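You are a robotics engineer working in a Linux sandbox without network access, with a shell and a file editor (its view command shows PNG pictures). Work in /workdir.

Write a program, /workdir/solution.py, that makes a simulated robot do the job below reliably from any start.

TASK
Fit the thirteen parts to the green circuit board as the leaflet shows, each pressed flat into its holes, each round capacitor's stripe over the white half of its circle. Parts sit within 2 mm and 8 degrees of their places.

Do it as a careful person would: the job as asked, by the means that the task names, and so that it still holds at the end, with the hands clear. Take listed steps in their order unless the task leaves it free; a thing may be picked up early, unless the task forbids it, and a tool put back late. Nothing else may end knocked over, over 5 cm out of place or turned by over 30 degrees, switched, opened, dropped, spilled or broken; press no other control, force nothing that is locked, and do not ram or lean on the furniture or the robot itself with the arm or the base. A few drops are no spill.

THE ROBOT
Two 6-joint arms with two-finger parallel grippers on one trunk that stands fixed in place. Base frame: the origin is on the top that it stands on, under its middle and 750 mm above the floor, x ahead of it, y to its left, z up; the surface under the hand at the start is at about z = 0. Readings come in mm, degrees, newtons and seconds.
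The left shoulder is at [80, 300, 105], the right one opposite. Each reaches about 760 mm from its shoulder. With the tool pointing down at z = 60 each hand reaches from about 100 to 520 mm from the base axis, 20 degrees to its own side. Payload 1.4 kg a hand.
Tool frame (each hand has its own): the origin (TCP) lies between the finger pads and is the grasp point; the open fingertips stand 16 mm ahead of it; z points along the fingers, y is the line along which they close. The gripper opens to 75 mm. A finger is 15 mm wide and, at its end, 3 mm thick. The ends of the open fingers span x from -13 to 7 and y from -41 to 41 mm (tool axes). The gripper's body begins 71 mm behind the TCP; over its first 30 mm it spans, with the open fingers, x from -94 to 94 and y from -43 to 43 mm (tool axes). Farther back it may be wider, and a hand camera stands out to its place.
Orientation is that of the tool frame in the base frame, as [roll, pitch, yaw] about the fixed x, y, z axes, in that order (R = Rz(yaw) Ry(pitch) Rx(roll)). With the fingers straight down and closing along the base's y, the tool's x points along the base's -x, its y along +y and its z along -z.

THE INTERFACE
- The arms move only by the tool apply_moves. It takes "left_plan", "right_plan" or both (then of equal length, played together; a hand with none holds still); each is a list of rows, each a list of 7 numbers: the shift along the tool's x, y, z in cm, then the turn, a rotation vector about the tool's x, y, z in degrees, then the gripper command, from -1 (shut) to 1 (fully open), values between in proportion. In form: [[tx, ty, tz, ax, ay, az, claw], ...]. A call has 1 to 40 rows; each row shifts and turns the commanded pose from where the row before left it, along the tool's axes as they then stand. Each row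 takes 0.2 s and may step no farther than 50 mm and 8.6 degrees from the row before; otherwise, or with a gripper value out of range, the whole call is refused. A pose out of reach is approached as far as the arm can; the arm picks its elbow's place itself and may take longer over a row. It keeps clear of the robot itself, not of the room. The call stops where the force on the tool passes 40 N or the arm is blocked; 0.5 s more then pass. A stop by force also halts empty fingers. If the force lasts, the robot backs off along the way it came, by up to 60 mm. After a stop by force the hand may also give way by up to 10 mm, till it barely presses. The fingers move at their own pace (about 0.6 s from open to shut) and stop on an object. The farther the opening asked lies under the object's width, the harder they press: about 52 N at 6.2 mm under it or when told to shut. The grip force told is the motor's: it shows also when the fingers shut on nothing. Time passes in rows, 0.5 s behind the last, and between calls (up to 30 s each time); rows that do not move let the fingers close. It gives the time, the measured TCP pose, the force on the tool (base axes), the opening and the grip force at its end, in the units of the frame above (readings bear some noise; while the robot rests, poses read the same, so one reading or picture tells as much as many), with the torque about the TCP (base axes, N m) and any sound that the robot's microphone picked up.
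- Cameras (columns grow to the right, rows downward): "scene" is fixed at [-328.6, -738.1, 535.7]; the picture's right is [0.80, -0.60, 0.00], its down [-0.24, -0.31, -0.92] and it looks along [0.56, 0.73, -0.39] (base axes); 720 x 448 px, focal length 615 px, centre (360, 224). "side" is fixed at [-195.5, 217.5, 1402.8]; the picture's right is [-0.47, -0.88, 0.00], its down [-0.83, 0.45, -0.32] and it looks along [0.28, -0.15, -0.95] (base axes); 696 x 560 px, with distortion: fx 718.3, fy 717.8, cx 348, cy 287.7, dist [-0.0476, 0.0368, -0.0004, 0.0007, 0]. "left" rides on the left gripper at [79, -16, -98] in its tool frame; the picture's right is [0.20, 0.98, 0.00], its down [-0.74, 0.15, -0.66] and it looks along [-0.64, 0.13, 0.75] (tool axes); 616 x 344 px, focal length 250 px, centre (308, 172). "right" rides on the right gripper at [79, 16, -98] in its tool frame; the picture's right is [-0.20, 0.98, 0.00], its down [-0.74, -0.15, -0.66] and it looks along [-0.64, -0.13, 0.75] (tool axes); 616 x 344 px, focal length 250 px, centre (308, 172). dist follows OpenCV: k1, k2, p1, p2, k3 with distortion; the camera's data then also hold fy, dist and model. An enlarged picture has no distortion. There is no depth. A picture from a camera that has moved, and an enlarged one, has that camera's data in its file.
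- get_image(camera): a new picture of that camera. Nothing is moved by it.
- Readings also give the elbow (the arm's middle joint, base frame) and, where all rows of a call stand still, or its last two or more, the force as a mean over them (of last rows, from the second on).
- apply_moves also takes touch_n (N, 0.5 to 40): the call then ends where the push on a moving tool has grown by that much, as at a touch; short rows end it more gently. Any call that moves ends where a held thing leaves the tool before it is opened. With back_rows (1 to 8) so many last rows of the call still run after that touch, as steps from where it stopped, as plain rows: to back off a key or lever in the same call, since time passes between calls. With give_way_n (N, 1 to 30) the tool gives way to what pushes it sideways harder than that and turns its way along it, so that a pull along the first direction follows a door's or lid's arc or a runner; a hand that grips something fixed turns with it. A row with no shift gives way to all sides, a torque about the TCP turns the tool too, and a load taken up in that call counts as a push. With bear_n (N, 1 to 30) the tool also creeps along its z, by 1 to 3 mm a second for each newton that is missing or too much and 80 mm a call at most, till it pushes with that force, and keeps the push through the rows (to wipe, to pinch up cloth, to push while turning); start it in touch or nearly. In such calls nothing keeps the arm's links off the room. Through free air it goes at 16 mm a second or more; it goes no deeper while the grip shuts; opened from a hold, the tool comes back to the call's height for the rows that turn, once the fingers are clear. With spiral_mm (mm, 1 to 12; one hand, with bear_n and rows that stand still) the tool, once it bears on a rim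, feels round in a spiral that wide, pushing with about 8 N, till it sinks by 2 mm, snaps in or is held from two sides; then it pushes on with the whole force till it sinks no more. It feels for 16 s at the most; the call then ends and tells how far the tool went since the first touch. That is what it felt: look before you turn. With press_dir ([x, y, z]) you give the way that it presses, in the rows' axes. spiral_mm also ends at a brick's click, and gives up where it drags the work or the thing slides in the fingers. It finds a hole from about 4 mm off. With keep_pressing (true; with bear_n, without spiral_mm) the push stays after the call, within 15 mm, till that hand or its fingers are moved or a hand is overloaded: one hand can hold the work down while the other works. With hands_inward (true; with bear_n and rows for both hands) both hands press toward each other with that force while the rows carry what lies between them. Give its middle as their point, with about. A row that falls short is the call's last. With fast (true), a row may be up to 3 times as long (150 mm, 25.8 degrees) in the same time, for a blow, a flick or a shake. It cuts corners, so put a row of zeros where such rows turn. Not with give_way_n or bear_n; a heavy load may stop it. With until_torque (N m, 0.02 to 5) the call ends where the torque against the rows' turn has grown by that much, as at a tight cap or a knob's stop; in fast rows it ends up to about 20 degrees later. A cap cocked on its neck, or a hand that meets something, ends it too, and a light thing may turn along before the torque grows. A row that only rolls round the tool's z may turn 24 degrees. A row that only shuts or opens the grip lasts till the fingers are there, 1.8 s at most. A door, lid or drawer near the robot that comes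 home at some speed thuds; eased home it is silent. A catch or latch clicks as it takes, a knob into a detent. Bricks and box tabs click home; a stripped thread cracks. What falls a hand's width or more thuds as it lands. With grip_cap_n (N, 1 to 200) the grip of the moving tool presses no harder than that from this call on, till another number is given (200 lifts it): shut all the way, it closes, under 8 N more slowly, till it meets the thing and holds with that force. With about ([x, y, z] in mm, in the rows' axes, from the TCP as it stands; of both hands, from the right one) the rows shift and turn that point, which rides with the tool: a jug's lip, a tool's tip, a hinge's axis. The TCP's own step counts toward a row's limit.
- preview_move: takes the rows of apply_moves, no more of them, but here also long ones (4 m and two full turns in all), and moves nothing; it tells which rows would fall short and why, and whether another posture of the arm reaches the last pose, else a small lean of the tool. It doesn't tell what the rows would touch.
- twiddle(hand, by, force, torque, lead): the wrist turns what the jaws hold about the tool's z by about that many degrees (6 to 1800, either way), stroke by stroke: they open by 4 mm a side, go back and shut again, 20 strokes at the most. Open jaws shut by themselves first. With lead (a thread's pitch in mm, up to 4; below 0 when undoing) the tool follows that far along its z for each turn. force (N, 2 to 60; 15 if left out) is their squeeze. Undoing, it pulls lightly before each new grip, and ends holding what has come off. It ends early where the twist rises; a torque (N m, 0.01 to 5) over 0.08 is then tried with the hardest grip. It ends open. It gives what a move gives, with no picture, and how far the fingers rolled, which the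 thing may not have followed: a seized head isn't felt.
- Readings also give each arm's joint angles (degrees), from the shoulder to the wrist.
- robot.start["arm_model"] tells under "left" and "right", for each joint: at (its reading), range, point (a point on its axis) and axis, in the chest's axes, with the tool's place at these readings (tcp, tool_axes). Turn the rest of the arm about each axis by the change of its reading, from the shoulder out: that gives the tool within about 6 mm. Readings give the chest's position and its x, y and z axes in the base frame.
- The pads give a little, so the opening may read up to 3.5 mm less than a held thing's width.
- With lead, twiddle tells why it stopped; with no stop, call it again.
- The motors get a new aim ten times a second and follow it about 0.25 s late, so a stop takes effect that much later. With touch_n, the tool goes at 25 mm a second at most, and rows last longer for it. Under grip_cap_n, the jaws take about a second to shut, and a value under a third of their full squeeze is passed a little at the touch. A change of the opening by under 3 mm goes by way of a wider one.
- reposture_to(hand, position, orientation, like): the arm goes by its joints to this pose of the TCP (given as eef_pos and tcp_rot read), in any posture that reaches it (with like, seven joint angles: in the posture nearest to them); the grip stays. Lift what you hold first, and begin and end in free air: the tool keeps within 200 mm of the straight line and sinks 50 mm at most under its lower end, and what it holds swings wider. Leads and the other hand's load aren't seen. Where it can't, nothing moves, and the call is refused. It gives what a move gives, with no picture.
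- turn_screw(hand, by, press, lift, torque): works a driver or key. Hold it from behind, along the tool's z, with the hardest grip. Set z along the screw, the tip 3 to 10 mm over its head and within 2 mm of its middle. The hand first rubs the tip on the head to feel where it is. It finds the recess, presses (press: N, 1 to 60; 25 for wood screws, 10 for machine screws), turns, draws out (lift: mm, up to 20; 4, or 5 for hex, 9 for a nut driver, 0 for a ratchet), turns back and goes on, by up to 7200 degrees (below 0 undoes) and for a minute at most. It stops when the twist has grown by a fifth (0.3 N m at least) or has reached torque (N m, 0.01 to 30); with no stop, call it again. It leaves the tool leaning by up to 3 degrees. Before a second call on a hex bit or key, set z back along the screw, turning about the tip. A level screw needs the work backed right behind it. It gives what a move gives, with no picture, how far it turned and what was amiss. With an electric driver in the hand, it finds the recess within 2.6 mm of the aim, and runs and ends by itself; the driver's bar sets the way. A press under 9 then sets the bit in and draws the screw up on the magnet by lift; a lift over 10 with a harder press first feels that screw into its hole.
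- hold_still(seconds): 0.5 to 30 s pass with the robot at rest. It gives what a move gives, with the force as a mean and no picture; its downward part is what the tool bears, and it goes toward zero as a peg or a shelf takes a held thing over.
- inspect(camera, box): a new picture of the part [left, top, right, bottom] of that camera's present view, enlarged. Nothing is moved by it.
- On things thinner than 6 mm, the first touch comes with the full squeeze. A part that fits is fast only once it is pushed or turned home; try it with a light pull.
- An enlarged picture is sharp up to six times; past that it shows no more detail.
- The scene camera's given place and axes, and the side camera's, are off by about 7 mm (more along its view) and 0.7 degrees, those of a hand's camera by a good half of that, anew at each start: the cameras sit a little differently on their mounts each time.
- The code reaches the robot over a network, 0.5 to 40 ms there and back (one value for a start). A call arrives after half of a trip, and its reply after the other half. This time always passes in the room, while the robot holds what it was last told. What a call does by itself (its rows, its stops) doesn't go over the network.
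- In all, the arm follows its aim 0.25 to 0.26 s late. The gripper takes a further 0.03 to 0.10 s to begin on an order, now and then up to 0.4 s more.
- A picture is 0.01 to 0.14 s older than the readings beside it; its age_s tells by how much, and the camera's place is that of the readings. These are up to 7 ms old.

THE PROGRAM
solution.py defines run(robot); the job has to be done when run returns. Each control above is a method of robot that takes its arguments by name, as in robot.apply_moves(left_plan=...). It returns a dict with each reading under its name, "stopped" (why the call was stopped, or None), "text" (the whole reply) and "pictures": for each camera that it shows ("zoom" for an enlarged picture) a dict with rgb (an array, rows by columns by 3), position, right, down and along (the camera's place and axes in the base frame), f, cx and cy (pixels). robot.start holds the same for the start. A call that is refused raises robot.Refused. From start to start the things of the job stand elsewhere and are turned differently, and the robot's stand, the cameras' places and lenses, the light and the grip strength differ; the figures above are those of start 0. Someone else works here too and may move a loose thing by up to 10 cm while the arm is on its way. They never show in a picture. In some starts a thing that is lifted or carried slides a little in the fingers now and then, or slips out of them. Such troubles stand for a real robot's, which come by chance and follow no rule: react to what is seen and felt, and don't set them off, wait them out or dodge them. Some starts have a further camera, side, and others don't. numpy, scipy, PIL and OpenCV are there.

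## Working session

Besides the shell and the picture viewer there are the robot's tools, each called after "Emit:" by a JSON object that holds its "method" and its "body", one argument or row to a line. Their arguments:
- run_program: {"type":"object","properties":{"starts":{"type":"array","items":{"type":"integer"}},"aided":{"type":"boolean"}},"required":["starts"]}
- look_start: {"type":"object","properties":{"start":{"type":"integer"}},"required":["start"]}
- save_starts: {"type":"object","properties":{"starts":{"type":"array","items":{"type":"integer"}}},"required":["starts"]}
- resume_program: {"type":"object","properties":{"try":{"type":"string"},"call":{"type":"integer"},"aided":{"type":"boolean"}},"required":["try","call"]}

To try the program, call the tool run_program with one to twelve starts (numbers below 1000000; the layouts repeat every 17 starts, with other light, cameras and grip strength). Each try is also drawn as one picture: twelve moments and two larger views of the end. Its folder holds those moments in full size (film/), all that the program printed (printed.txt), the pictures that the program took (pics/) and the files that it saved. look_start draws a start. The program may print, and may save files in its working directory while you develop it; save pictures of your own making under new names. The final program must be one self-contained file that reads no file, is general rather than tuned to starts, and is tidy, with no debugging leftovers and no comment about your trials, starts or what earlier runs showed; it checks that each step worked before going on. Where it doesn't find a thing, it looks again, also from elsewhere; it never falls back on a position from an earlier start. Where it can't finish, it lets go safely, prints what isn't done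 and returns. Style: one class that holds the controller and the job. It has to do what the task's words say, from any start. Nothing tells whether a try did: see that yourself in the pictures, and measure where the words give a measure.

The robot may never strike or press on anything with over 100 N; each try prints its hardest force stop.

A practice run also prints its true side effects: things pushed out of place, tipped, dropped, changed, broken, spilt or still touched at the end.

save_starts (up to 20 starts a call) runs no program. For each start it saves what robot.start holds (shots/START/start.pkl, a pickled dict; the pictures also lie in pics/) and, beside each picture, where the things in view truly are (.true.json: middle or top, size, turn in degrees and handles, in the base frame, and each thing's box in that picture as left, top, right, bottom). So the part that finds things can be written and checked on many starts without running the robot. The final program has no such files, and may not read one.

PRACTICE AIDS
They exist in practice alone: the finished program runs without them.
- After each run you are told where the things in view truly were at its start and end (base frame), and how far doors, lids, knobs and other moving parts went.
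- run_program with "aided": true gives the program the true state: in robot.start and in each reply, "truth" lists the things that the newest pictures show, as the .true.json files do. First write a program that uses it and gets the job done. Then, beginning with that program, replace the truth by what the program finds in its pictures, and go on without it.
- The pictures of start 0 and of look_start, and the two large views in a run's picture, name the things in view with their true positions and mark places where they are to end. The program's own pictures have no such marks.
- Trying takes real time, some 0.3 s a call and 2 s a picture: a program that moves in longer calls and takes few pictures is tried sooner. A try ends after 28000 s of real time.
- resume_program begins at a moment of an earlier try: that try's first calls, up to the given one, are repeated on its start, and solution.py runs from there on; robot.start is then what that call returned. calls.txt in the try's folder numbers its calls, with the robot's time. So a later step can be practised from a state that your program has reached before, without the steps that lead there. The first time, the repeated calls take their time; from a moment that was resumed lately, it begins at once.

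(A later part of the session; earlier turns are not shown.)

```bash
cd /workdir && cat src/a_geom.py src/b_shapes.py src/c_parts.py
```

```text
import re
from contextlib import suppress
from functools import lru_cache
from types import SimpleNamespace as Record

import cv2
import numpy as np
from scipy.spatial import ConvexHull
from scipy.spatial.transform import Rotation

# Units: millimetres and degrees. A pose is a 4 x 4 matrix; most helpers take stacks of them.
HANDS = ("left", "right")
SIDE = {"left": 1.0, "right": -1.0}
OTHER = {"left": "right", "right": "left"}
UP = np.array([0.0, 0.0, 1.0])


# ---------------------------------------------------------------- poses

def unit(v):
    v = np.asarray(v, float)
    return v / np.maximum(np.linalg.norm(v, axis=-1, keepdims=True), 1e-12)


def rot(vec):
    """Rotation matrices of rotation vectors."""
    vec = np.radians(np.asarray(vec, float))
    if vec.ndim == 1:
        return cv2.Rodrigues(vec)[0]
    return Rotation.from_rotvec(vec.reshape(-1, 3)).as_matrix().reshape(vec.shape + (3,))


def rotvec(R):
    """Rotation vectors of rotation matrices or poses."""
    R = np.asarray(R)[..., :3, :3]
    return Rotation.from_matrix(R.reshape(-1, 3, 3)).as_rotvec(degrees=True).reshape(R.shape[:-1])


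def pose(R=None, p=(0, 0, 0)):
    R = np.eye(3) if R is None else np.asarray(R, float)
    p = np.asarray(p, float)
    T = np.zeros(np.broadcast_shapes(R.shape[:-2], p.shape[:-1]) + (4, 4))
    T[..., :3, :3], T[..., :3, 3], T[..., 3, 3] = R, p, 1.0
    return T


def shift(*p):
    return pose(None, np.ravel(p))


def turn(*vec):
    return pose(rot(np.ravel(vec)))


def twist(x):
    """Pose of six numbers: a shift and a rotation vector."""
    x = np.asarray(x, float)
    return pose(rot(x[..., 3:]), x[..., :3])


def untwist(T):
    return np.concatenate([T[..., :3, 3], rotvec(T)], -1)


def inv(T):
    R = np.swapaxes(T[..., :3, :3], -1, -2)
    return pose(R, -(R @ T[..., :3, 3:])[..., 0])


def carry(T, points):
    """Points (n x 3) taken through a pose or a stack of poses."""
    return np.asarray(points, float) @ np.swapaxes(T[..., :3, :3], -1, -2) + T[..., None, :3, 3]


def angle_between(A, B):
    trace = np.einsum("...ij,...ij->...", A[..., :3, :3], B[..., :3, :3])
    return np.degrees(np.arccos(np.clip((trace - 1) / 2, -1, 1)))


def distance(A, B):
    return np.linalg.norm(A[..., :3, 3] - B[..., :3, 3], axis=-1)


def blend(A, B, t):
    """Poses on the straight way from A to B at the fractions t."""
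    t = np.asarray(t, float)[:, None]
    return pose(A[:3, :3] @ rot(t * rotvec(inv(A) @ B)), A[:3, 3] + t * (B[:3, 3] - A[:3, 3]))


def batches(rows, size):
    return np.array_split(rows, len(rows) // size + 1)


def wrap(degrees):
    return (degrees + 180.0) % 360.0 - 180.0


# ---------------------------------------------------------------- the arms

BASE_X, BASE_Y, SHOULDER_X, SHOULDER_Z = 60.0, 300.0, 20.0, 105.0
UPPER_ARM, FOREARM, WRIST = 264.0, (245.0, 60.0), 74.0
WRIST_TO_TCP = np.array([44.0, 0.0, 166.3])
JOINT_LOW = np.array([-148.0, -88.0, 2.0, -88.0, 2.0, -118.0])
JOINT_HIGH = np.array([173.0, 118.0, 175.0, 88.0, 178.0, 118.0])
JOINT_COLUMNS = [0, 1, 3, 4, 5, 6]
TOOL_AXES = np.array([[0.0, 0.0, 1.0], [0.0, 1.0, 0.0], [-1.0, 0.0, 0.0]])
TOOL_DOWN = np.diag([-1.0, 1.0, -1.0])
STIFFNESS = np.array([1.3, 1.3, 1.3, 0.17, 0.17, 0.17])


def axis_rot(axis, degrees):
    a = np.radians(degrees)
    c, s = np.cos(a), np.sin(a)
    i, j = (axis + 1) % 3, (axis + 2) % 3
    R = np.zeros(np.shape(a) + (3, 3))
    R[..., axis, axis], R[..., i, i], R[..., j, j], R[..., j, i], R[..., i, j] = 1.0, c, c, s, -s
    return R


def chain(hand, q):
    """Tool pose, a point on each joint's axis, and the axes, at the joint angles q."""
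    q = np.asarray(q, float)
    s = SIDE[hand]
    R0 = axis_rot(2, -s * q[..., 0])
    R1 = R0 @ axis_rot(1, q[..., 1])
    R2 = R0 @ axis_rot(1, q[..., 1] + q[..., 2] - 90)
    R3 = R0 @ axis_rot(1, q[..., 1] + q[..., 2] + q[..., 3] - 90)
    R4 = R3 @ axis_rot(2, s * (q[..., 4] - 90))
    R5 = R4 @ axis_rot(0, -s * q[..., 5]) @ TOOL_AXES
    base = np.broadcast_to([BASE_X, s * BASE_Y, SHOULDER_Z], R0.shape[:-1])
    shoulder = base + SHOULDER_X * R0[..., 0]
    elbow = shoulder + UPPER_ARM * R1[..., 2]
    pitch = elbow + FOREARM[0] * R2[..., 0] + FOREARM[1] * R2[..., 2]
    wrist = pitch + WRIST * R3[..., 0]
    points = np.stack([base, shoulder, elbow, pitch, wrist, wrist], -2)
    axes = np.stack([-s * R0[..., 2], R0[..., 1], R0[..., 1], R0[..., 1], s * R3[..., 2], -s * R4[..., 0]], -2)
    return pose(R5, wrist + R5 @ WRIST_TO_TCP), points, axes


def forward(hand, q):
    return chain(hand, q)[0]


def inverse(hand, T):
    """Joint angles of tool poses, and how far these lie inside the joints' ranges (below 0: outside)."""
    s = SIDE[hand]
    R = T[..., :3, :3]
    wrist = T[..., :3, 3] - R @ WRIST_TO_TCP - [BASE_X, s * BASE_Y, SHOULDER_Z]
    yaw = np.degrees(np.arctan2(wrist[..., 1], wrist[..., 0]))
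    local = axis_rot(2, -yaw) @ R @ TOOL_AXES.T
    swing = np.degrees(np.arcsin(np.clip(local[..., 1, 0], -1, 1)))
    pitch = 70 + wrap(np.degrees(np.arctan2(-local[..., 2, 0], local[..., 0, 0])) - 70)
    roll = np.degrees(np.arctan2(-local[..., 1, 2], local[..., 1, 1]))
    out = np.hypot(wrist[..., 0], wrist[..., 1]) - SHOULDER_X - WRIST * np.cos(np.radians(pitch))
    rise = wrist[..., 2] + WRIST * np.sin(np.radians(pitch))
    fore = np.hypot(*FOREARM)
    cosine = (out ** 2 + rise ** 2 - UPPER_ARM ** 2 - fore ** 2) / (2 * UPPER_ARM * fore)
    bend = np.arccos(np.clip(cosine, -1, 1))
    lean = np.degrees(np.arctan2(out, rise) - np.arctan2(fore * np.sin(bend), UPPER_ARM + fore * np.cos(bend)))
    elbow = np.degrees(bend + np.arctan2(FOREARM[1], FOREARM[0]))
    q = np.stack([-s * yaw, lean, elbow, pitch + 90 - lean - elbow, 90 + s * swing, -s * roll], -1)
    room = np.minimum(q - JOINT_LOW, JOINT_HIGH - q).min(-1)
    return q, np.minimum(room, np.where(np.abs(cosine) < 1, np.degrees(bend) - 12, -1e3 * np.abs(cosine)))


def gravity_torque(hand, q):
    """Rough torque (N m) of the arm's own weight about each joint."""
    T, points, axes = chain(hand, q)
    grip = carry(T, [[-40, 0, -85]])[..., 0, :]
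    centres = [(points[..., k, :] + points[..., k + 1, :]) / 2 for k in (1, 2, 3)] + [points[..., 5, :], grip]
    torque = np.zeros(np.shape(q))
    for last, (mass, centre) in enumerate(zip((1.2, 0.9, 0.45, 0.4, 0.6), centres), 2):
        lever = np.cross(centre[..., None, :] - points, -UP)
        torque[..., :last] += 9.81e-3 * mass * (lever * axes).sum(-1)[..., :last]
    return torque


def push_leads(hand, q, point, force):
    """How far the soft joints' commands must lead for a point of the tool frame to push with a force."""
    T, points, axes = chain(hand, q)
    return np.cross(axes, carry(T, [point]) - points) @ force / 1000 / STIFFNESS


def camera_mount(hand):
    """The hand camera's designed pose in the tool frame."""
    s = SIDE[hand]
    right = unit([0.2030 * s, 0.9792, 0.0])
    along = unit([-0.6429, 0.1333 * s, 0.7543])
    along = unit(along - right * (along @ right))
    return pose(np.stack([right, np.cross(along, right), along], 1), [79.0, -16.0 * s, -98.0])


# ---------------------------------------------------------------- shapes

PAINTS = ("dark", "metal", "light", "yellow", "blue", "green", "cream", "copper", "red")
PIN_LENGTH, PIN_RADIUS = 4.7, 0.48


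def corners(x, y, z):
    """The corners of a box; each span is a pair or a half width."""
    spans = [(-s, s) if np.isscalar(s) else s for s in (x, y, z)]
    return np.array(np.meshgrid(*spans, indexing="ij"), float).reshape(3, -1).T


def bevelled(x, y, z, bevel):
    points = corners(x, y, z)
    inward = bevel * np.sign(points.mean(0) - points)
    return np.concatenate([points + inward * keep for keep in 1 - np.eye(3)])


def lathe(profile, at=(0, 0, 0), axis=2, sides=32):
    """The points of a round body, from (radius, height) pairs."""
    a = (np.arange(sides) + 0.5) * 2 * np.pi / sides
    rings = [np.c_[r * np.cos(a), r * np.sin(a), np.full(sides, h)] for r, h in profile]
    return np.roll(np.concatenate(rings), axis + 1, axis=1) + at


def faces_of(points):
    """The planes that bound a convex body: rows (n, d), with n . x + d below 0 inside."""
    return np.unique(ConvexHull(points).equations.round(5), axis=0)


def bundle(bodies):
    """Convex bodies, each given by its planes, packed for ray tests."""
    return Record(planes=np.concatenate(bodies).astype(np.float32), first=np.cumsum([0] + [len(b) for b in bodies[:-1]]))


def hidden(pack, points, eye, grow):
    """Which points a packed set of bodies, grown by a margin, hides from the eye."""
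    if len(points) > 5000:
        return np.concatenate([hidden(pack, some, eye, grow) for some in batches(points, 4000)])
    normals, offsets = pack.planes[:, :3], pack.planes[:, 3:] - np.float32(grow)
    here = normals @ points.T.astype(np.float32) + offsets
    there = normals @ eye.astype(np.float32)[:, None] + offsets
    crossing = here / (here - there + np.float32(1e-9))
    enter = np.where(here > 0, np.where(there > 0, 2, crossing), 0)
    leave = np.where(there > 0, crossing, 1)
    return (np.maximum.reduceat(enter, pack.first) < np.minimum.reduceat(leave, pack.first)).any(0)


def piece(points, paint, outline=1.0, crease=0.4, hides=True):
    """A convex piece of a model. Its outline and its creases count by these weights."""
    return Record(points=np.asarray(points, float), paint=paint, outline=outline, crease=crease, hides=hides)


def pins(*places):
    profile = [(0.1, -PIN_LENGTH), (PIN_RADIUS, 1.2 - PIN_LENGTH), (PIN_RADIUS, 0.0)]
    return [piece(lathe(profile, (x, y, 0), sides=8), "metal", 1.6, 0.0, False) for x, y in places]


def mark(start, end, normal):
    """A line between two paints on a model's face, as rows of its edge table."""
    count = max(1, round(np.linalg.norm(end - start) / 0.9))
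    points = start + (np.arange(count)[:, None] + 0.5) / count * (end - start)
    return np.c_[points, np.tile(np.r_[unit(end - start), normal, normal, 0.0, 1.2], (count, 1))]


def build_model(pieces, marks=(), spacing=0.9):
    """Sample points on the edges and the faces of the pieces.

    An edge row holds a point, a direction, the two faces' normals, and its weights as outline and as crease.
    A spot row holds a point, a normal, an area and a paint.
    """
    edges, spots = list(marks), []
    rng = np.random.default_rng(0)
    for p in pieces:
        hull = ConvexHull(p.points)
        normals = hull.equations[:, :3]
        one, corner = np.divmod(np.arange(hull.neighbors.size), 3)
        two = hull.neighbors.ravel()
        fold = (normals[one] * normals[two]).sum(1)
        keep = (one < two) & (fold < 0.9995)
        one, two, corner, fold = one[keep], two[keep], corner[keep], fold[keep]
        start = p.points[hull.simplices[one, (corner + 1) % 3]]
        along = p.points[hull.simplices[one, (corner + 2) % 3]] - start
        length = np.linalg.norm(along, axis=1)
        count = np.maximum(1, np.round(length / spacing)).astype(int)
        k = np.repeat(np.arange(len(count)), count)
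        t = (np.arange(len(k)) - (np.cumsum(count) - count)[k] + 0.5) / count[k]
        share = np.minimum(length / count, 2 * spacing)[k] * (length[k] > 0.35)
        edges.append(np.c_[start[k] + t[:, None] * along[k], unit(along)[k], normals[one[k]], normals[two[k]],
                           share * p.outline, share * p.crease * (fold[k] < 0.85)])
        triangles = p.points[hull.simplices]
        area = np.linalg.norm(np.cross(triangles[:, 1] - triangles[:, 0], triangles[:, 2] - triangles[:, 0]), axis=1) / 2
        count = int(np.ceil(area.sum() / 4))
        k = np.searchsorted(np.cumsum(area), (np.arange(count) + 0.5) * area.sum() / count)
        places = np.einsum("nc,ncd->nd", rng.dirichlet(np.ones(3), count), triangles[k])
        spots.append(np.c_[places, normals[k], np.full(count, area.sum() / count), np.full(count, PAINTS.index(p.paint))])
    edges, spots = np.concatenate(edges), np.concatenate(spots)
    cloud = np.concatenate([p.points for p in pieces])
    middle = (cloud.min(0) + cloud.max(0)) / 2
    return Record(edges=edges[edges[:, 12] + edges[:, 13] > 0], spots=spots, middle=middle, sketches=None, line_width=0.0, swell=1.2,
                  radius=np.linalg.norm(cloud - middle, axis=1).max(),
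                  body=bundle([faces_of(p.points) for p in pieces if p.hides]))


# ---------------------------------------------------------------- the parts and the fingers

# For each kind: the size of its body, its pins, the paint that marks it out, and whether it is round.
# A part's origin is the middle of its underside; fitted, its axes are the board's.
KINDS = {"terminal": ((12, 16, 15), ((-2, -3.8), (-2, 3.8)), "green", False),
         "inlet": ((16, 24, 15), ((5, -4.3), (5, 4.3)), "dark", False),
         "varistor": ((8, 18, 20), ((0, -3.8), (0, 3.8)), "blue", False),
         "film capacitor": ((10, 26, 19), ((0, -11), (0, 11)), "yellow", False),
         "coil": ((13.2, 13.2, 22), ((-3, 0), (3, 0)), "copper", True),
         "choke": ((24, 18, 23.5), ((-6.5, -5), (6.5, -5), (-6.5, 5), (6.5, 5)), "copper", False),
         "small capacitor": ((12.6, 12.6, 25), ((-2.5, 0), (2.5, 0)), "green", True),
         "transformer": ((36, 38, 30), ((-8, 15), (8, 15), (-13, -15), (13, -15)), "yellow", False),
         "large capacitor": ((25, 25, 32), ((-5, 0), (5, 0)), "dark", True),
         "silver heat sink": ((36, 14, 32), ((-14, 1), (14, 1), (0, -4.6)), "metal", False),
         "black heat sink": ((36, 14, 32), ((-14, 1), (14, 1), (0, -4.6)), "dark", False)}
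STRIPE = 36.0


def capacitor_model(radius, height, disc, sleeve, stripe, legs):
    """A can with a crimped rim and a bright lid, its stripe toward -x."""
    can = [(radius - 0.55, 2.75), (radius, 3.6), (radius, height - 0.75), (radius - 0.75, height)]
    rim = [(radius - 0.75, 0.0), (radius, 0.75), (radius, 2.0), (radius - 0.55, 2.75)]
    pieces = [piece(lathe(can), sleeve), piece(lathe(rim), sleeve, crease=0.0),
              piece(lathe([(disc, height - 1), (disc, height + 0.15)]), "light", 1.2, 1.2, False)]
    marks = []
    for out in axis_rot(2, [180 - STRIPE, 180 + STRIPE])[:, :, 0]:
        side, lid = out * (radius + 0.1), UP * (height + 0.1)
        marks += [mark(side + 3.8 * UP, side + (height - 0.8) * UP, out), mark(lid + disc * out, lid + (radius - 0.8) * out, UP)]
    model = build_model(pieces + legs, marks)
    x, y, z = model.spots[:, :3].T
    out = np.hypot(x, y)
    model.spots[(x < -out * np.cos(np.radians(STRIPE))) & (out > disc) & (z > 0.2), 7] = PAINTS.index(stripe)
    return model


def part_model(name):
    """What a kind of part looks like."""
    legs, paint = pins(*KINDS[name][1]), KINDS[name][2]
    if name == "small capacitor":
        return capacitor_model(6.4, 25.2, 4.0, paint, "cream", legs)
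    if name == "large capacitor":
        return capacitor_model(12.5, 32.1, 7.8, paint, "light", legs)
    if name == "film capacitor":
        pieces = [piece(bevelled(5.02, 13.05, (0, 19.35), 0.8), paint)]
    elif name == "varistor":
        pieces = [piece(bevelled(4.02, 9.04, (0, 20.35), 0.8), paint)]
    elif name == "terminal":
        pieces = [piece(bevelled(6.04, 8.05, (0, 15.3), 0.8), paint)]
        for y in (-3.83, 3.83):
            pieces += [piece(lathe([(2.5, 14.5), (2.5, 15.6)], (-2, y, 0), sides=12), "metal", 1.2, 1.2, False),
                       piece(corners((5, 6.15), (y - 2.2, y + 2.2), (2.5, 8.1)), "dark", 1.2, 1.2, False)]
    elif name == "inlet":
        pieces = [piece(bevelled((-1, 8.03), 12.05, (0, 15.2), 0.5), paint),
                  piece(bevelled((-8.03, -1), 12.05, (0, 15.2), 0.25), paint),
                  piece(corners((-8.1, -7), 10.1, (3.0, 13.0)), paint, 0.7, 0.7, False)]
        pieces += [piece(corners((3, 8.25), (y - 1.45, y + 1.45), (0, 15.4)), "metal", 1.2, 0.3, False) for y in (-4.3, 4.3)]
    elif name == "choke":
        pieces = [piece(bevelled(12.03, 9.03, (0, 3.2), 0.3), "dark"), piece(bevelled(12.1, 2.5, (20.5, 23.55), 0.3), "dark")]
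        pieces += [piece(corners((x - 0.5, x + 0.5), 9, (3.2, 20.4)), "dark", 0.7, 0.2) for x in (-8.8, 0, 8.8)]
        pieces += [piece(lathe([(8.1, x - 3.9), (8.1, x + 3.9)], (0, 0, 11.8), 0, 24), paint) for x in (-4.4, 4.4)]
        pieces += [piece(corners((x - 1.2, x + 1.2), 2.5, (3.2, 20.5)), "dark", 0.7, 0.3) for x in (-10.7, 10.7)]
    elif name == "transformer":
        pieces = [piece(bevelled(17, 19, (0, 4.8), 0.4), "dark"), piece(bevelled(18, 13, (4.8, 30.1), 1.2), paint),
                  piece(np.r_[corners(11.1, 12.4, (7, 26.8)), corners(6.5, 17.6, (10, 24))], paint, 0.4, 0.0),
                  piece(lathe([(2.8, 29), (2.8, 30.3)], (-12, -9.25, 0), sides=16), "red", 3.0, 3.0, False)]
    elif name == "coil":
        pieces = [piece(lathe([(6.15, 0), (6.55, 0.4), (6.55, 2.7)]), "dark"),
                  piece(lathe([(6.5, 2.7), (6.5, 18.7)]), paint, crease=0.1),
                  piece(lathe([(4.1, 18.7), (4.1, 21.35), (3.6, 21.85)], sides=24), "dark")]
    else:
        pieces = [piece(bevelled(18, (-2.2, 0.6), (0, 32.15), 0.2), paint), piece(bevelled(7.8, (-6.9, -2.2), (4, 24.2), 0.3), "dark"),
                  piece(lathe([(2.6, -7.9), (2.6, -6.9)], (0, 0, 19.4), 1, 16), "metal", hides=False)]
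        pieces += [piece(corners((x - 0.6, x + 0.6), (0.6, 6.85), (0, 32.15)), paint, 0.5, 0.15) for x in np.linspace(-17.4, 17.4, 7)]
        pieces += [piece(corners((x - 0.5, x + 0.5), (-4.9, -4.3), (0, 4)), "metal", 0.4, 0.0, False) for x in (-5.4, 0, 5.4)]
    return build_model(pieces + legs)


def resting_poses(cloud, weight_at):
    """The poses in which a convex body stays put on a level floor."""
    hull = ConvexHull(cloud)
    poses = []
    for plane in np.unique(hull.equations.round(4), axis=0):
        face = cloud[np.abs(cloud @ plane[:3] + plane[3]) < 0.02]
        axis = np.cross(plane[:3], -UP)
        tilt = np.degrees(np.arccos(np.clip(-plane[2], -1, 1)))
        T = pose(rot(tilt * (unit(axis) if np.linalg.norm(axis) > 1e-6 else np.array([1.0, 0, 0]))), [0, 0, -plane[3]])
        outline = cv2.convexHull(carry(T, face)[:, :2].astype(np.float32))
        if cv2.pointPolygonTest(outline, tuple(carry(T, [weight_at])[0, :2]), True) > 0.3:
            poses.append(T)
    return np.array(poses)


def build_kind(name):
    size, places, paint, is_round = KINDS[name]
    size = np.array(size, float)
    centre = np.array([0, 0, size[2] / 2])
    flips = [(0, 0, 0), (180, 0, 0)] + ([] if is_round else [(0, 180, 0), (0, 0, 180)])
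    twins = twist([(0, 0, 0) + f for f in flips])
    if is_round:
        twins = (twins[:, None] @ pose(axis_rot(2, np.arange(0, 360, 10.0)))).reshape(-1, 4, 4)
        body = lathe([(size[0] / 2, 0), (size[0] / 2, size[2])], sides=12)
    else:
        body = corners(size[0] / 2, size[1] / 2, (0, size[2]))
        for axis in range(3):
            if abs(size[axis - 1] - size[axis - 2]) < 2.5:
                twins = np.concatenate([twins, twins @ turn(90 * np.eye(3)[axis])])
    tips = np.array([(x, y, -PIN_LENGTH) for x, y in places])
    rests = resting_poses(np.r_[body, tips], centre)
    if name == "large capacitor":
        rests = np.concatenate([rests, [shift(0, 0, PIN_LENGTH)] * 4])
    low, high = np.r_[-size[:2] / 2, -PIN_LENGTH], size * (0.5, 0.5, 1)
    cells = np.ceil((high - low) / 14).astype(int)
    middles = low + (np.indices(cells).reshape(3, -1).T + 0.5) * (high - low) / cells
    balls = np.c_[middles, np.full(len(middles), 0.42 * np.linalg.norm((high - low) / cells))]
    either_way = name in ("film capacitor", "varistor", "coil", "choke")
    return Record(name=name, size=size, centre=centre, paint=paint, round=is_round, striped=is_round and not either_way,
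                  body=body, tips=tips, balls=balls, model=part_model(name), twins=shift(centre) @ twins @ shift(-centre),
                  rests=np.concatenate([rests, [np.eye(4)]]), symmetries=pose(axis_rot(2, [0.0, 180.0][:1 + either_way])))


# Cuts through a finger from its tip back: z, least and most x, and y of its inner and outer face beyond half the opening.
FINGER = np.array([(16.0, -4.6, 7.0, 0.0, 1.8), (0.2, -19.0, 7.3, 0.05, 4.4), (-13.0, -29.4, 7.4, 0.7, 6.6),
                   (-31.0, -47.8, 7.6, 1.8, 14.0), (-44.0, -69.0, 7.8, 2.6, 20.0), (-53.0, -94.0, 8.0, 3.2, 24.0),
                   (-70.0, -94.0, 8.0, 4.0, 24.0)])
OPEN = 75.0


def finger_points(width, side, cuts):
    return np.array([(x, side * (width / 2 + y), z) for z, *spans in FINGER[cuts] for x in spans[:2] for y in spans[2:]])


@lru_cache(maxsize=None)
def finger_screen(width):
    """The fingers and the gripper's body as convex bodies in the tool frame."""
    bodies = [finger_points(width, side, cuts) for side in (-1, 1) for cuts in ([0, 1, 2], [2, 3], [3, 4, 5, 6])]
    return bundle([faces_of(b) for b in bodies + [corners((-94, 7), 43, (-95, -62))]])
```

```bash
cd /workdir && cat src/d_fit.py src/e_search.py
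```

```text
# ---------------------------------------------------------------- fitting a model to pictures

def project(view, points):
    """Pixels and depths of points."""
    local = (points - view.camera[:3, 3]) @ view.camera[:3, :3]
    depth = np.maximum(local[..., 2], 1e-3)
    return local[..., :2] / depth[..., None] * view.f + view.centre, depth


def sample(image, pixels):
    pixels = pixels.astype(np.float32)
    return cv2.remap(image, pixels[..., 0], pixels[..., 1], cv2.INTER_LINEAR, borderMode=cv2.BORDER_REPLICATE)


def in_picture(view, pixels, border=2):
    return ((pixels >= border) & (pixels <= np.array(view.rgb.shape[1::-1]) - 1 - border)).all(-1)


def tones(view):
    """The picture as brightness and two colour differences, evened out for its exposure."""
    if view.tones is None:
        root = np.sqrt(view.rgb.astype(np.float32) + 8)
        mix = np.array([[0.3, 0.5, 0.2], [1.0, -1.0, 0.0], [0.5, 0.5, -1.0]], np.float32)
        view.tones = cv2.GaussianBlur(cv2.transform(root / np.median(root[::8, ::8]), mix), (0, 0), 0.9)
    return view.tones


def seen_edges(model, eye):
    """Points, directions and weights of the edges that show from an eye, in the model's frame."""
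    e = model.edges
    ray = eye - e[:, :3]
    one, two = (ray * e[:, 6:9]).sum(1) > 0, (ray * e[:, 9:12]).sum(1) > 0
    weight = np.where(one != two, e[:, 12], e[:, 13] * one)
    k = np.flatnonzero(weight)
    k = k[~hidden(model.body, e[k, :3], eye, -0.05)]
    return e[k, :3], e[k, 3:6], weight[k] * np.linalg.norm(np.cross(e[k, 3:6], unit(ray[k])), axis=1)


def seen_spots(model, eye):
    """Points, seen areas and paints of the face spots that show from an eye."""
    s = model.spots
    facing = (unit(eye - s[:, :3]) * s[:, 3:6]).sum(1)
    k = np.flatnonzero(facing > 0.15)
    k = k[~hidden(model.body, s[k, :3], eye, -0.05)]
    return s[k, :3], s[k, 6] * facing[k], s[k, 7].astype(int)


def unscreened(view, points):
    clear = np.ones(len(points), bool)
    for frame, pack in view.screens:
        back = inv(frame)
        clear &= ~hidden(pack, carry(back, points), carry(back, [view.camera[:3, 3]])[0], 0.6)
    return clear


def trace_edges(model, T, view, slide, reach, thin=1):
    """Look across each of the model's edges, up to reach mm to each side, for steps or white lines in the picture."""
    points, along, weight = (a[::thin] for a in seen_edges(model, carry(inv(T), [view.camera[:3, 3]])[0]))
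    points, along = carry(T, points) + view.camera[:3, :2] @ slide, along @ T[:3, :3].T
    pixels, depth = project(view, points)
    keep = in_picture(view, pixels, 4) & unscreened(view, points)
    if keep.sum() < 6:
        return None
    points, along, weight, pixels, depth = (a[keep] for a in (points, along, weight * thin, pixels, depth))
    across = unit(np.cross(along, points - view.camera[:3, 3]))
    scale = (view.f / depth)[:, None]
    normal = unit(across @ view.camera[:3, :2])
    gain = np.linalg.norm(across @ view.camera[:3, :2], axis=1)
    step = max(reach / 16, 0.7 / scale.mean())
    offsets = step * np.arange(-np.ceil(reach / step) - 2, np.ceil(reach / step) + 3)
    line = pixels[:, None] + (normal * scale)[:, None] * offsets[:, None]
    side = (normal[:, ::-1] * [1, -1] * scale * 0.35)[:, None]
    rows = [sample(tones(view), line + k * side) for k in (-1, 0, 1)]
    mean = (rows[0] + rows[1] + rows[2]) / 3
    if model.line_width:
        lag = max(1, round(max(model.line_width, 2 / scale.mean()) / step))
        light = np.pad(mean[..., 0] + mean[..., 1], ((0, 0), (lag - 1, lag - 1)), "edge")
        one, two = light[:, lag:-lag] - light[:, :-2 * lag], light[:, lag:-lag] - light[:, 2 * lag:]
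        slope = np.maximum(np.minimum(one + two, 5 * np.minimum(one, two)), 0) / 6
    else:
        rise = ((mean[:, 2:] - mean[:, :-2]) ** 2).sum(-1)
        stray = ((rows[2] - rows[0])[:, 1:-1] ** 2).sum(-1) * (step / 0.35) ** 2
        slope = np.sqrt(np.maximum(rise - stray, 0)) / min(1.0, 2 * step * scale.mean() / 3)
    before, peak, after = slope[:, :-2], slope[:, 1:-1], slope[:, 2:]
    strength = np.where((peak > before) & (peak >= after), peak ** 2 / (peak ** 2 + EDGE_STEP ** 2), 0)
    best = np.argsort(-strength, axis=1)[:, :6]
    before, peak, after, strength = (np.take_along_axis(a, best, 1) for a in (before, peak, after, strength))
    offset = offsets[2:-2][best] + step * np.clip((before - after) / (2 * (before + after - 2 * peak) - 1e-9), -0.5, 0.5)
    return Record(points=points, across=across / gain[:, None], weight=weight, offset=offset, strength=strength, pixels=pixels)


EDGE_STEP = 0.035
FINE = ((0.9, 0.3, 0.15), (0.7, 0.15, 0.11))
WIDE = ((3.2, 1.6, 0.9), (2.2, 0.9, 0.5), (1.4, 0.5, 0.3))


def doubts(R, shifts, turns):
    """The covariance of a pose that may shift along and turn about the axes R by these spreads."""
    R = np.kron(np.eye(2), R[:3, :3])
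    return R @ np.diag(np.r_[shifts, turns] ** 2.0) @ R.T


def belief(T, covariance):
    return T, np.linalg.inv(covariance)


def refine(model, T, views, stages, prior=None, slides=None):
    """Pull a model's pose onto the edges in the views.

    Each stage is (reach, first spread, last spread) in mm. The prior is a pose with an information matrix for
    shifts of the model's middle and turns about it. Each view may slide sideways by its own doubt, and the model
    may swell by some percent, as its seen size tells little about its distance.
    """
    slides = np.zeros((len(views), 2)) if slides is None else slides.copy()
    x = np.zeros(7 + slides.size)
    hold = np.repeat([1 / v.doubt ** 2 for v in views], 2)
    for reach, first, last in stages:
        centre = carry(T, [model.middle])[0]
        rows, traces = [], []
        for k, view in enumerate(views):
            trace = trace_edges(model, T, view, slides[k], reach, 2 if reach > 1.5 else 1)
            if trace:
                J = np.zeros((len(trace.points), len(x)))
                J[:, :3], J[:, 3:6] = trace.across, np.radians(np.cross(trace.points - centre, trace.across))
                J[:, 6 + 2 * k:8 + 2 * k] = trace.across @ view.camera[:3, :2]
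                J[:, -1] = (trace.across * (trace.points - centre)).sum(1) / 100
                rows.append(J)
                traces.append(trace)
        if not traces:
            return None
        J = np.concatenate(rows)
        weight, offset, strength = (np.concatenate([getattr(t, n) for t in traces]) for n in ("weight", "offset", "strength"))
        base, pull = np.diag(np.r_[[1e-3] * 3, [3e-4] * 3, hold, model.swell ** -2]), np.r_[np.zeros(6), -hold * slides.ravel(), 0]
        if prior:
            wanted = np.r_[carry(prior[0], [model.middle])[0] - centre, rotvec(prior[0] @ inv(T))]
            base[:6, :6] += prior[1]
            pull[:6] = prior[1] @ wanted
        x[:-1] = 0
        for spread in np.geomspace(first, last, 4):
            match = strength * np.exp(-0.5 * ((offset - (J @ x)[:, None]) / spread) ** 2)
            match *= (weight / (match.sum(1) + 0.3) / (4 * spread ** 2))[:, None]
            information = base + (J.T * match.sum(1)) @ J
            x = np.linalg.solve(information, pull + J.T @ (match * offset).sum(1))
        T = shift(centre + x[:3]) @ turn(x[3:6]) @ shift(-centre) @ T
        slides += x[6:-1].reshape(-1, 2)
    support = (strength * np.exp(-0.5 * ((offset - (J @ x)[:, None]) / max(last, 0.16)) ** 2)).max(1)
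    return Record(pose=T, slides=slides, swell=x[-1], support=support @ weight / weight.sum(), length=weight.sum(),
                  evidence=(support - 0.36) @ weight, spread=np.linalg.inv(information)[:6, :6])


# ---------------------------------------------------------------- searching for a model's pose

def ramp(x, low, high):
    return np.clip((x - low) / (high - low), 0, 1)


def grey_tint(rgb):
    """The tint that a camera gives to grey things."""
    pixels = rgb[::4, ::4].reshape(-1, 3) + 3.0
    tints = pixels / pixels.mean(1, keepdims=True)
    return np.median(tints[np.ptp(tints, axis=1) < 0.35], axis=0)


def paint_odds(rgb, white, level):
    """For each paint, how much each pixel's colour speaks for it, from -1 to 1.

    white is the bench's tint in this camera, level its brightness in this picture.
    """
    hue, tint, value = cv2.split(cv2.cvtColor((rgb.astype(np.float32) + 3) / white.astype(np.float32), cv2.COLOR_RGB2HSV))
    bright = value / level

    def coloured(middle, half, least, full):
        return ramp(np.abs(wrap(hue - middle)), half + 10, half) * ramp(tint, least, full)

    grey = ramp(tint, 0.42, 0.25)
    glare = ramp(rgb.min(-1), 200, 235)
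    odds = {"dark": grey * (1.7 * ramp(bright, 0.9, 0.4) + 0.3) - 1,
            "metal": grey * (1 + 0.3 * ramp(bright, 1.1, 1.4)) - 1,
            "light": grey * (0.4 + 0.6 * ramp(bright, 0.4, 0.8) + 0.6 * ramp(bright, 1.0, 1.4)) - 1,
            "yellow": np.maximum(2 * coloured(52, 14, 0.1, 0.3), 1.2 * glare) - 1,
            "blue": 2 * coloured(208, 12, 0.2, 0.4) - 1,
            "green": 2 * coloured(132, 25, 0.12, 0.3) - 1,
            "cream": np.maximum(2 * coloured(50, 16, 0.1, 0.22), glare) - 1,
            "copper": 2 * coloured(20, 12, 0.2, 0.4) - 1,
            "red": 2 * coloured(358, 10, 0.3, 0.5) - 1}
    return np.stack([odds[name] for name in PAINTS], -1).astype(np.float32)


def close_up(view, centre, half, grain=0.25):
    """A square cut from a view, aimed at a point and so many mm to the pixel there."""
    eye = view.camera[:3, 3]
    along = unit(centre - eye)
    right = unit(np.cross(view.camera[:3, 1], along))
    size = 2 * int(half / grain)
    cut = Record(camera=pose(np.stack([right, np.cross(along, right), along], 1), eye),
                 f=np.linalg.norm(centre - eye) / grain, centre=np.full(2, size / 2 - 0.5))
    lens = [np.array([[v.f, 0, v.centre[0]], [0, v.f, v.centre[1]], [0, 0, 1]]) for v in (view, cut)]
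    warp = lens[0] @ view.camera[:3, :3].T @ cut.camera[:3, :3] @ np.linalg.inv(lens[1])
    flags = cv2.INTER_LINEAR | cv2.WARP_INVERSE_MAP
    cut.rgb, cut.tones = (cv2.warpPerspective(a, warp, (size, size), flags=flags, borderMode=cv2.BORDER_REPLICATE)
                          for a in (view.rgb, tones(view)))
    steps = np.linspace(-half, half, 48)
    grid = centre + (steps[:, None, None] * cut.camera[:3, 1] + steps[:, None] * right).reshape(-1, 3)
    valid = (in_picture(view, project(view, grid)[0]) & unscreened(view, grid)).reshape(48, 48).astype(np.uint8)
    cut.valid = cv2.resize(cv2.erode(valid, np.ones((3, 3))), (size, size), interpolation=cv2.INTER_NEAREST).astype(np.float32)
    return cut


def cue_maps(view, centre, half):
    """Coarse maps of edge directions and of paints around a point."""
    cut = close_up(view, centre, half)
    gx, gy = (cv2.Sobel(cut.tones, cv2.CV_32F, *d, scale=0.25) for d in ((1, 0), (0, 1)))
    field = np.dstack([(gx * gx - gy * gy).sum(-1), 2 * (gx * gy).sum(-1)])
    field *= (cut.valid / (np.linalg.norm(field, axis=-1) + 2 * EDGE_STEP ** 2))[..., None]
    size = (len(field) // 2,) * 2
    field, rgb, valid = (cv2.resize(a, size, interpolation=cv2.INTER_AREA) for a in (field, cut.rgb, cut.valid))
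    value = (rgb / view.white).max(-1)
    grey = (valid > 0.5) & ((rgb / view.white).min(-1) > 0.8 * value)
    level = np.percentile(value[grey], 65) if grey.sum() > 50 else np.median(value)
    paints = paint_odds(rgb, view.white, level) * valid[..., None]
    lines = []
    for blur in (3.2, 1.6):
        spread = cv2.GaussianBlur(field, (0, 0), blur) * (1.7 * blur)
        spread /= np.maximum(np.linalg.norm(spread, axis=-1, keepdims=True), 1)
        lines.append(np.dstack([spread, valid]))
    return Record(camera=cut.camera, f=cut.f / 2, centre=np.full(2, size[0] / 2 - 0.5), size=size[0], lines=lines,
                  paints=paints, soft_paints=cv2.blur(paints, (5, 5)))


def spiral_directions(count):
    k = np.arange(count) + 0.5
    z, a = 1 - 2 * k / count, k * np.pi * (3 - 5 ** 0.5)
    return np.c_[np.sqrt(1 - z * z) * np.cos(a), np.sqrt(1 - z * z) * np.sin(a), z]


OUTLOOKS = spiral_directions(140).astype(np.float32)
PAINT_WORTH = 0.12


def sketches(model):
    """For each way to look at a model, a few points that stand for its edges and faces."""
    if model.sketches is None:
        def spread(weight, count):
            return np.searchsorted(np.cumsum(weight), (np.arange(count) + 0.5) * weight.sum() / count)

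        rows = []
        for outlook in OUTLOOKS:
            points, along, weight = seen_edges(model, model.middle + 170 * outlook)
            spots, area, paint = seen_spots(model, model.middle + 170 * outlook)
            e, s = spread(weight, 48), spread(area, 32)
            rows.append((np.r_[points[e] - model.middle, spots[s] - model.middle, along[e]].T, weight.sum(), area.sum(), paint[s]))
        columns = [np.array(c) for c in zip(*rows)]
        model.sketches = Record(points=columns[0].astype(np.float32), length=columns[1], area=columns[2], paint=columns[3])
    return model.sketches


def rough_scores(model, turns, middles, maps, level):
    """How well many poses of a model, given by their turns and middles, fit the coarse maps."""
    sketch = sketches(model)
    total = np.zeros(len(turns))
    for m in maps:
        R = (m.camera[:3, :3].T @ turns).astype(np.float32)
        t = ((middles - m.camera[:3, 3]) @ m.camera[:3, :3]).astype(np.float32)
        outlook = np.argmin(np.einsum("ni,nij->nj", t, R) @ OUTLOOKS.T, axis=1)
        local = R @ sketch.points[outlook]
        points = local[:, :, :80] + t[:, :, None]
        pixels = np.clip(points[:, :2] * (np.float32(m.f) / points[:, 2:]) + np.float32(m.size / 2), 0, m.size - 1).astype(np.int32)
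        index = pixels[:, 1] * m.size + pixels[:, 0]
        dx, dy = local[:, 0, 80:], local[:, 1, 80:]
        line = m.lines[level].reshape(-1, 3).take(index[:, :48], axis=0)
        fit = (line[..., 0] * (dy * dy - dx * dx) - 2 * line[..., 1] * dx * dy) / (dx * dx + dy * dy + 1e-3) - 0.25 * line[..., 2]
        paint = m.soft_paints.ravel().take(index[:, 48:] * len(PAINTS) + sketch.paint[outlook])
        total += fit.mean(1) * sketch.length[outlook] + PAINT_WORTH * paint.mean(1) * sketch.area[outlook]
    return total


def climb(model, turns, middles, maps, rng, keep=6, swing=12.0):
    """Improve the best of many trial poses by random steps; gives the best few that differ, and their scores."""
    scores = rough_scores(model, turns, middles, maps, 0)
    for count, level, size in ((40, 0, 1.0), (30, 0, 0.7), (20, 1, 0.45), (12, 1, 0.3), (keep, 1, 0.0)):
        order, chosen = np.argsort(-scores)[:400], []
        while len(order) and len(chosen) < count:
            k = order[0]
            chosen.append(k)
            near = angle_between(turns[order], turns[k]) < 1.2 * swing
            order = order[~(near & (np.linalg.norm(middles[order] - middles[k], axis=1) < 4))]
        turns, middles, scores = turns[chosen], middles[chosen], scores[chosen]
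        if size:
            steps = rng.normal(size=(len(chosen), 28, 6)) * size * rng.uniform(0.2, 1, (len(chosen), 28, 1))
            steps[:, 0] = 0
            turns = (rot(steps[..., 3:] * swing) @ turns[:, None]).reshape(-1, 3, 3)
            middles = (steps[..., :3] * 3 + middles[:, None]).reshape(-1, 3)
            scores = rough_scores(model, turns, middles, maps, level)
    return pose(turns, middles - turns @ model.middle), scores


def best_slide(model, T, view, cues, doubt):
    """The sideways shift at which a model fits a view's coarse maps best."""
    steps = np.linspace(-3, 3, 21) * doubt
    grid = np.stack(np.meshgrid(steps, steps), -1).reshape(-1, 2)
    middles = carry(T, [model.middle]) + grid @ view.camera[:3, :2].T
    scores = rough_scores(model, np.tile(T[:3, :3], (len(grid), 1, 1)), middles, [cues], 1)
    return grid[np.argmax(scores - 1.5 * ((grid / doubt) ** 2).sum(1))]


def paint_score(model, fit, maps):
    """The colours' evidence for a fitted pose, and the area that it rests on."""
    total = seen = 0.0
    for m, slide in zip(maps, fit.slides):
        spots, area, paint = seen_spots(model, carry(inv(fit.pose), [m.camera[:3, 3]])[0])
        pixels = project(m, carry(fit.pose, spots) + m.camera[:3, :2] @ slide)[0]
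        x, y = np.clip(np.round(pixels), 0, m.size - 1).astype(int).T
        total += m.paints[y, x, paint] @ (area * np.where(paint == PAINTS.index("red"), 4, 1))
        seen += m.lines[0][y, x, 2] @ area
    return total, max(seen, 1.0)


def polish(model, T, views, maps, stages, prior=None, slides=None):
    if slides is None:
        slides = np.array([best_slide(model, T, view, cues, view.doubt) for view, cues in zip(views, maps)])
    fit = refine(model, T, views, stages, prior, slides)
    if fit:
        total, seen = paint_score(model, fit, maps)
        fit.colour, fit.score = total / seen, fit.evidence + PAINT_WORTH * total
    return fit


def best_fit(fits):
    return max(filter(None, fits), key=lambda fit: fit.score, default=None)


def settle_twins(kind, fit, views, maps):
    """Try the poses in which a part's body looks alike, and keep the best; its lead tells how clear that is."""
    model = kind.model
    poses = fit.pose @ kind.twins
    if kind.round:
        scores = rough_scores(model, poses[:, :3, :3], carry(poses, [model.middle])[:, 0], maps, 1).reshape(2, -1)
        peaks = (scores >= np.roll(scores, 1, 1)) & (scores >= np.roll(scores, -1, 1))
        poses = poses.reshape(2, -1, 4, 4)[np.arange(2)[:, None], np.argsort(np.where(peaks, -scores, 1e9))[:, :3]].reshape(-1, 4, 4)
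    fits = [fit] + [polish(model, T, views, maps, WIDE[2:] + FINE[:1], slides=fit.slides) for T in poses]
    best = best_fit(fits)
    rival = best_fit(f for f in fits if f and angle_between(f.pose, best.pose @ kind.symmetries).min() > 25)
    lead = best.score - (rival.score if rival else 0)
    best = polish(model, best.pose, views, maps, FINE, slides=best.slides)
    if best:
        best.lead = lead
    return best


def rough_poses(kind, maps, centre, floor, rng, doubt=4.0, count=2400):
    """Likely poses of a part that lies about a point, most of them at rest on a floor of that height."""
    rests = kind.rests[rng.integers(len(kind.rests), size=count)]
    middles = centre + doubt * rng.normal(size=(count, 3))
    middles[:, 2] = floor + carry(rests, [kind.model.middle])[:, 0, 2]
    turns = axis_rot(2, rng.uniform(0, 360, count)) @ rests[:, :3, :3]
    askew = count // 3
    turns[:askew] = rot(22 * rng.normal(size=(askew, 3))) @ turns[:askew]
    middles[:askew, 2] += rng.uniform(0, 10, askew)
    return climb(kind.model, turns, middles, maps, rng)


def find_pose(kind, views, maps, poses):
    fit = best_fit(polish(kind.model, T, views, maps, WIDE[1:] + FINE[:1]) for T in poses)
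    return fit and settle_twins(kind, fit, views, maps)


def settle_roll(kind, fit, views, maps):
    """Try a round part's fit at every roll about its axis, and keep the best."""
    covariance = doubts(fit.pose, (0.5, 0.5, 0.5), (2, 2, 15))
    poses = fit.pose @ pose(axis_rot(2, np.arange(0, 360 / len(kind.symmetries), 15)))
    return best_fit(polish(kind.model, T, views, maps, FINE[:1] + FINE, belief(T, covariance), fit.slides) for T in poses)


def convincing(fit, least=0.44):
    """Whether a fit shows a part that was expected there."""
    return bool(fit) and fit.support + 0.2 * max(fit.colour, 0) > least


def follow_part(kind, view, P, covariance, search):
    """The best fit of a part in one view, near a pose P that is known with a covariance."""
    model, prior = kind.model, belief(P, covariance)
    maps = [cue_maps(view, carry(P, [model.middle])[0], model.radius + search + 3)]
    slid = shift(view.camera[:3, :2] @ best_slide(model, P, view, maps[0], search / 3)) @ P
    starts = ((P, FINE[:1] + FINE), (P, WIDE + FINE), (slid, WIDE[1:] + FINE))
    fits = [polish(model, T, [view], maps, stages, prior, np.zeros((1, 2))) for T, stages in starts]
    for fit in filter(None, fits):
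        change = np.r_[(carry(fit.pose, [model.middle]) - carry(P, [model.middle]))[0], rotvec(fit.pose @ inv(P))]
        fit.score -= 0.5 * change @ prior[1] @ change
    return best_fit(fits)
```

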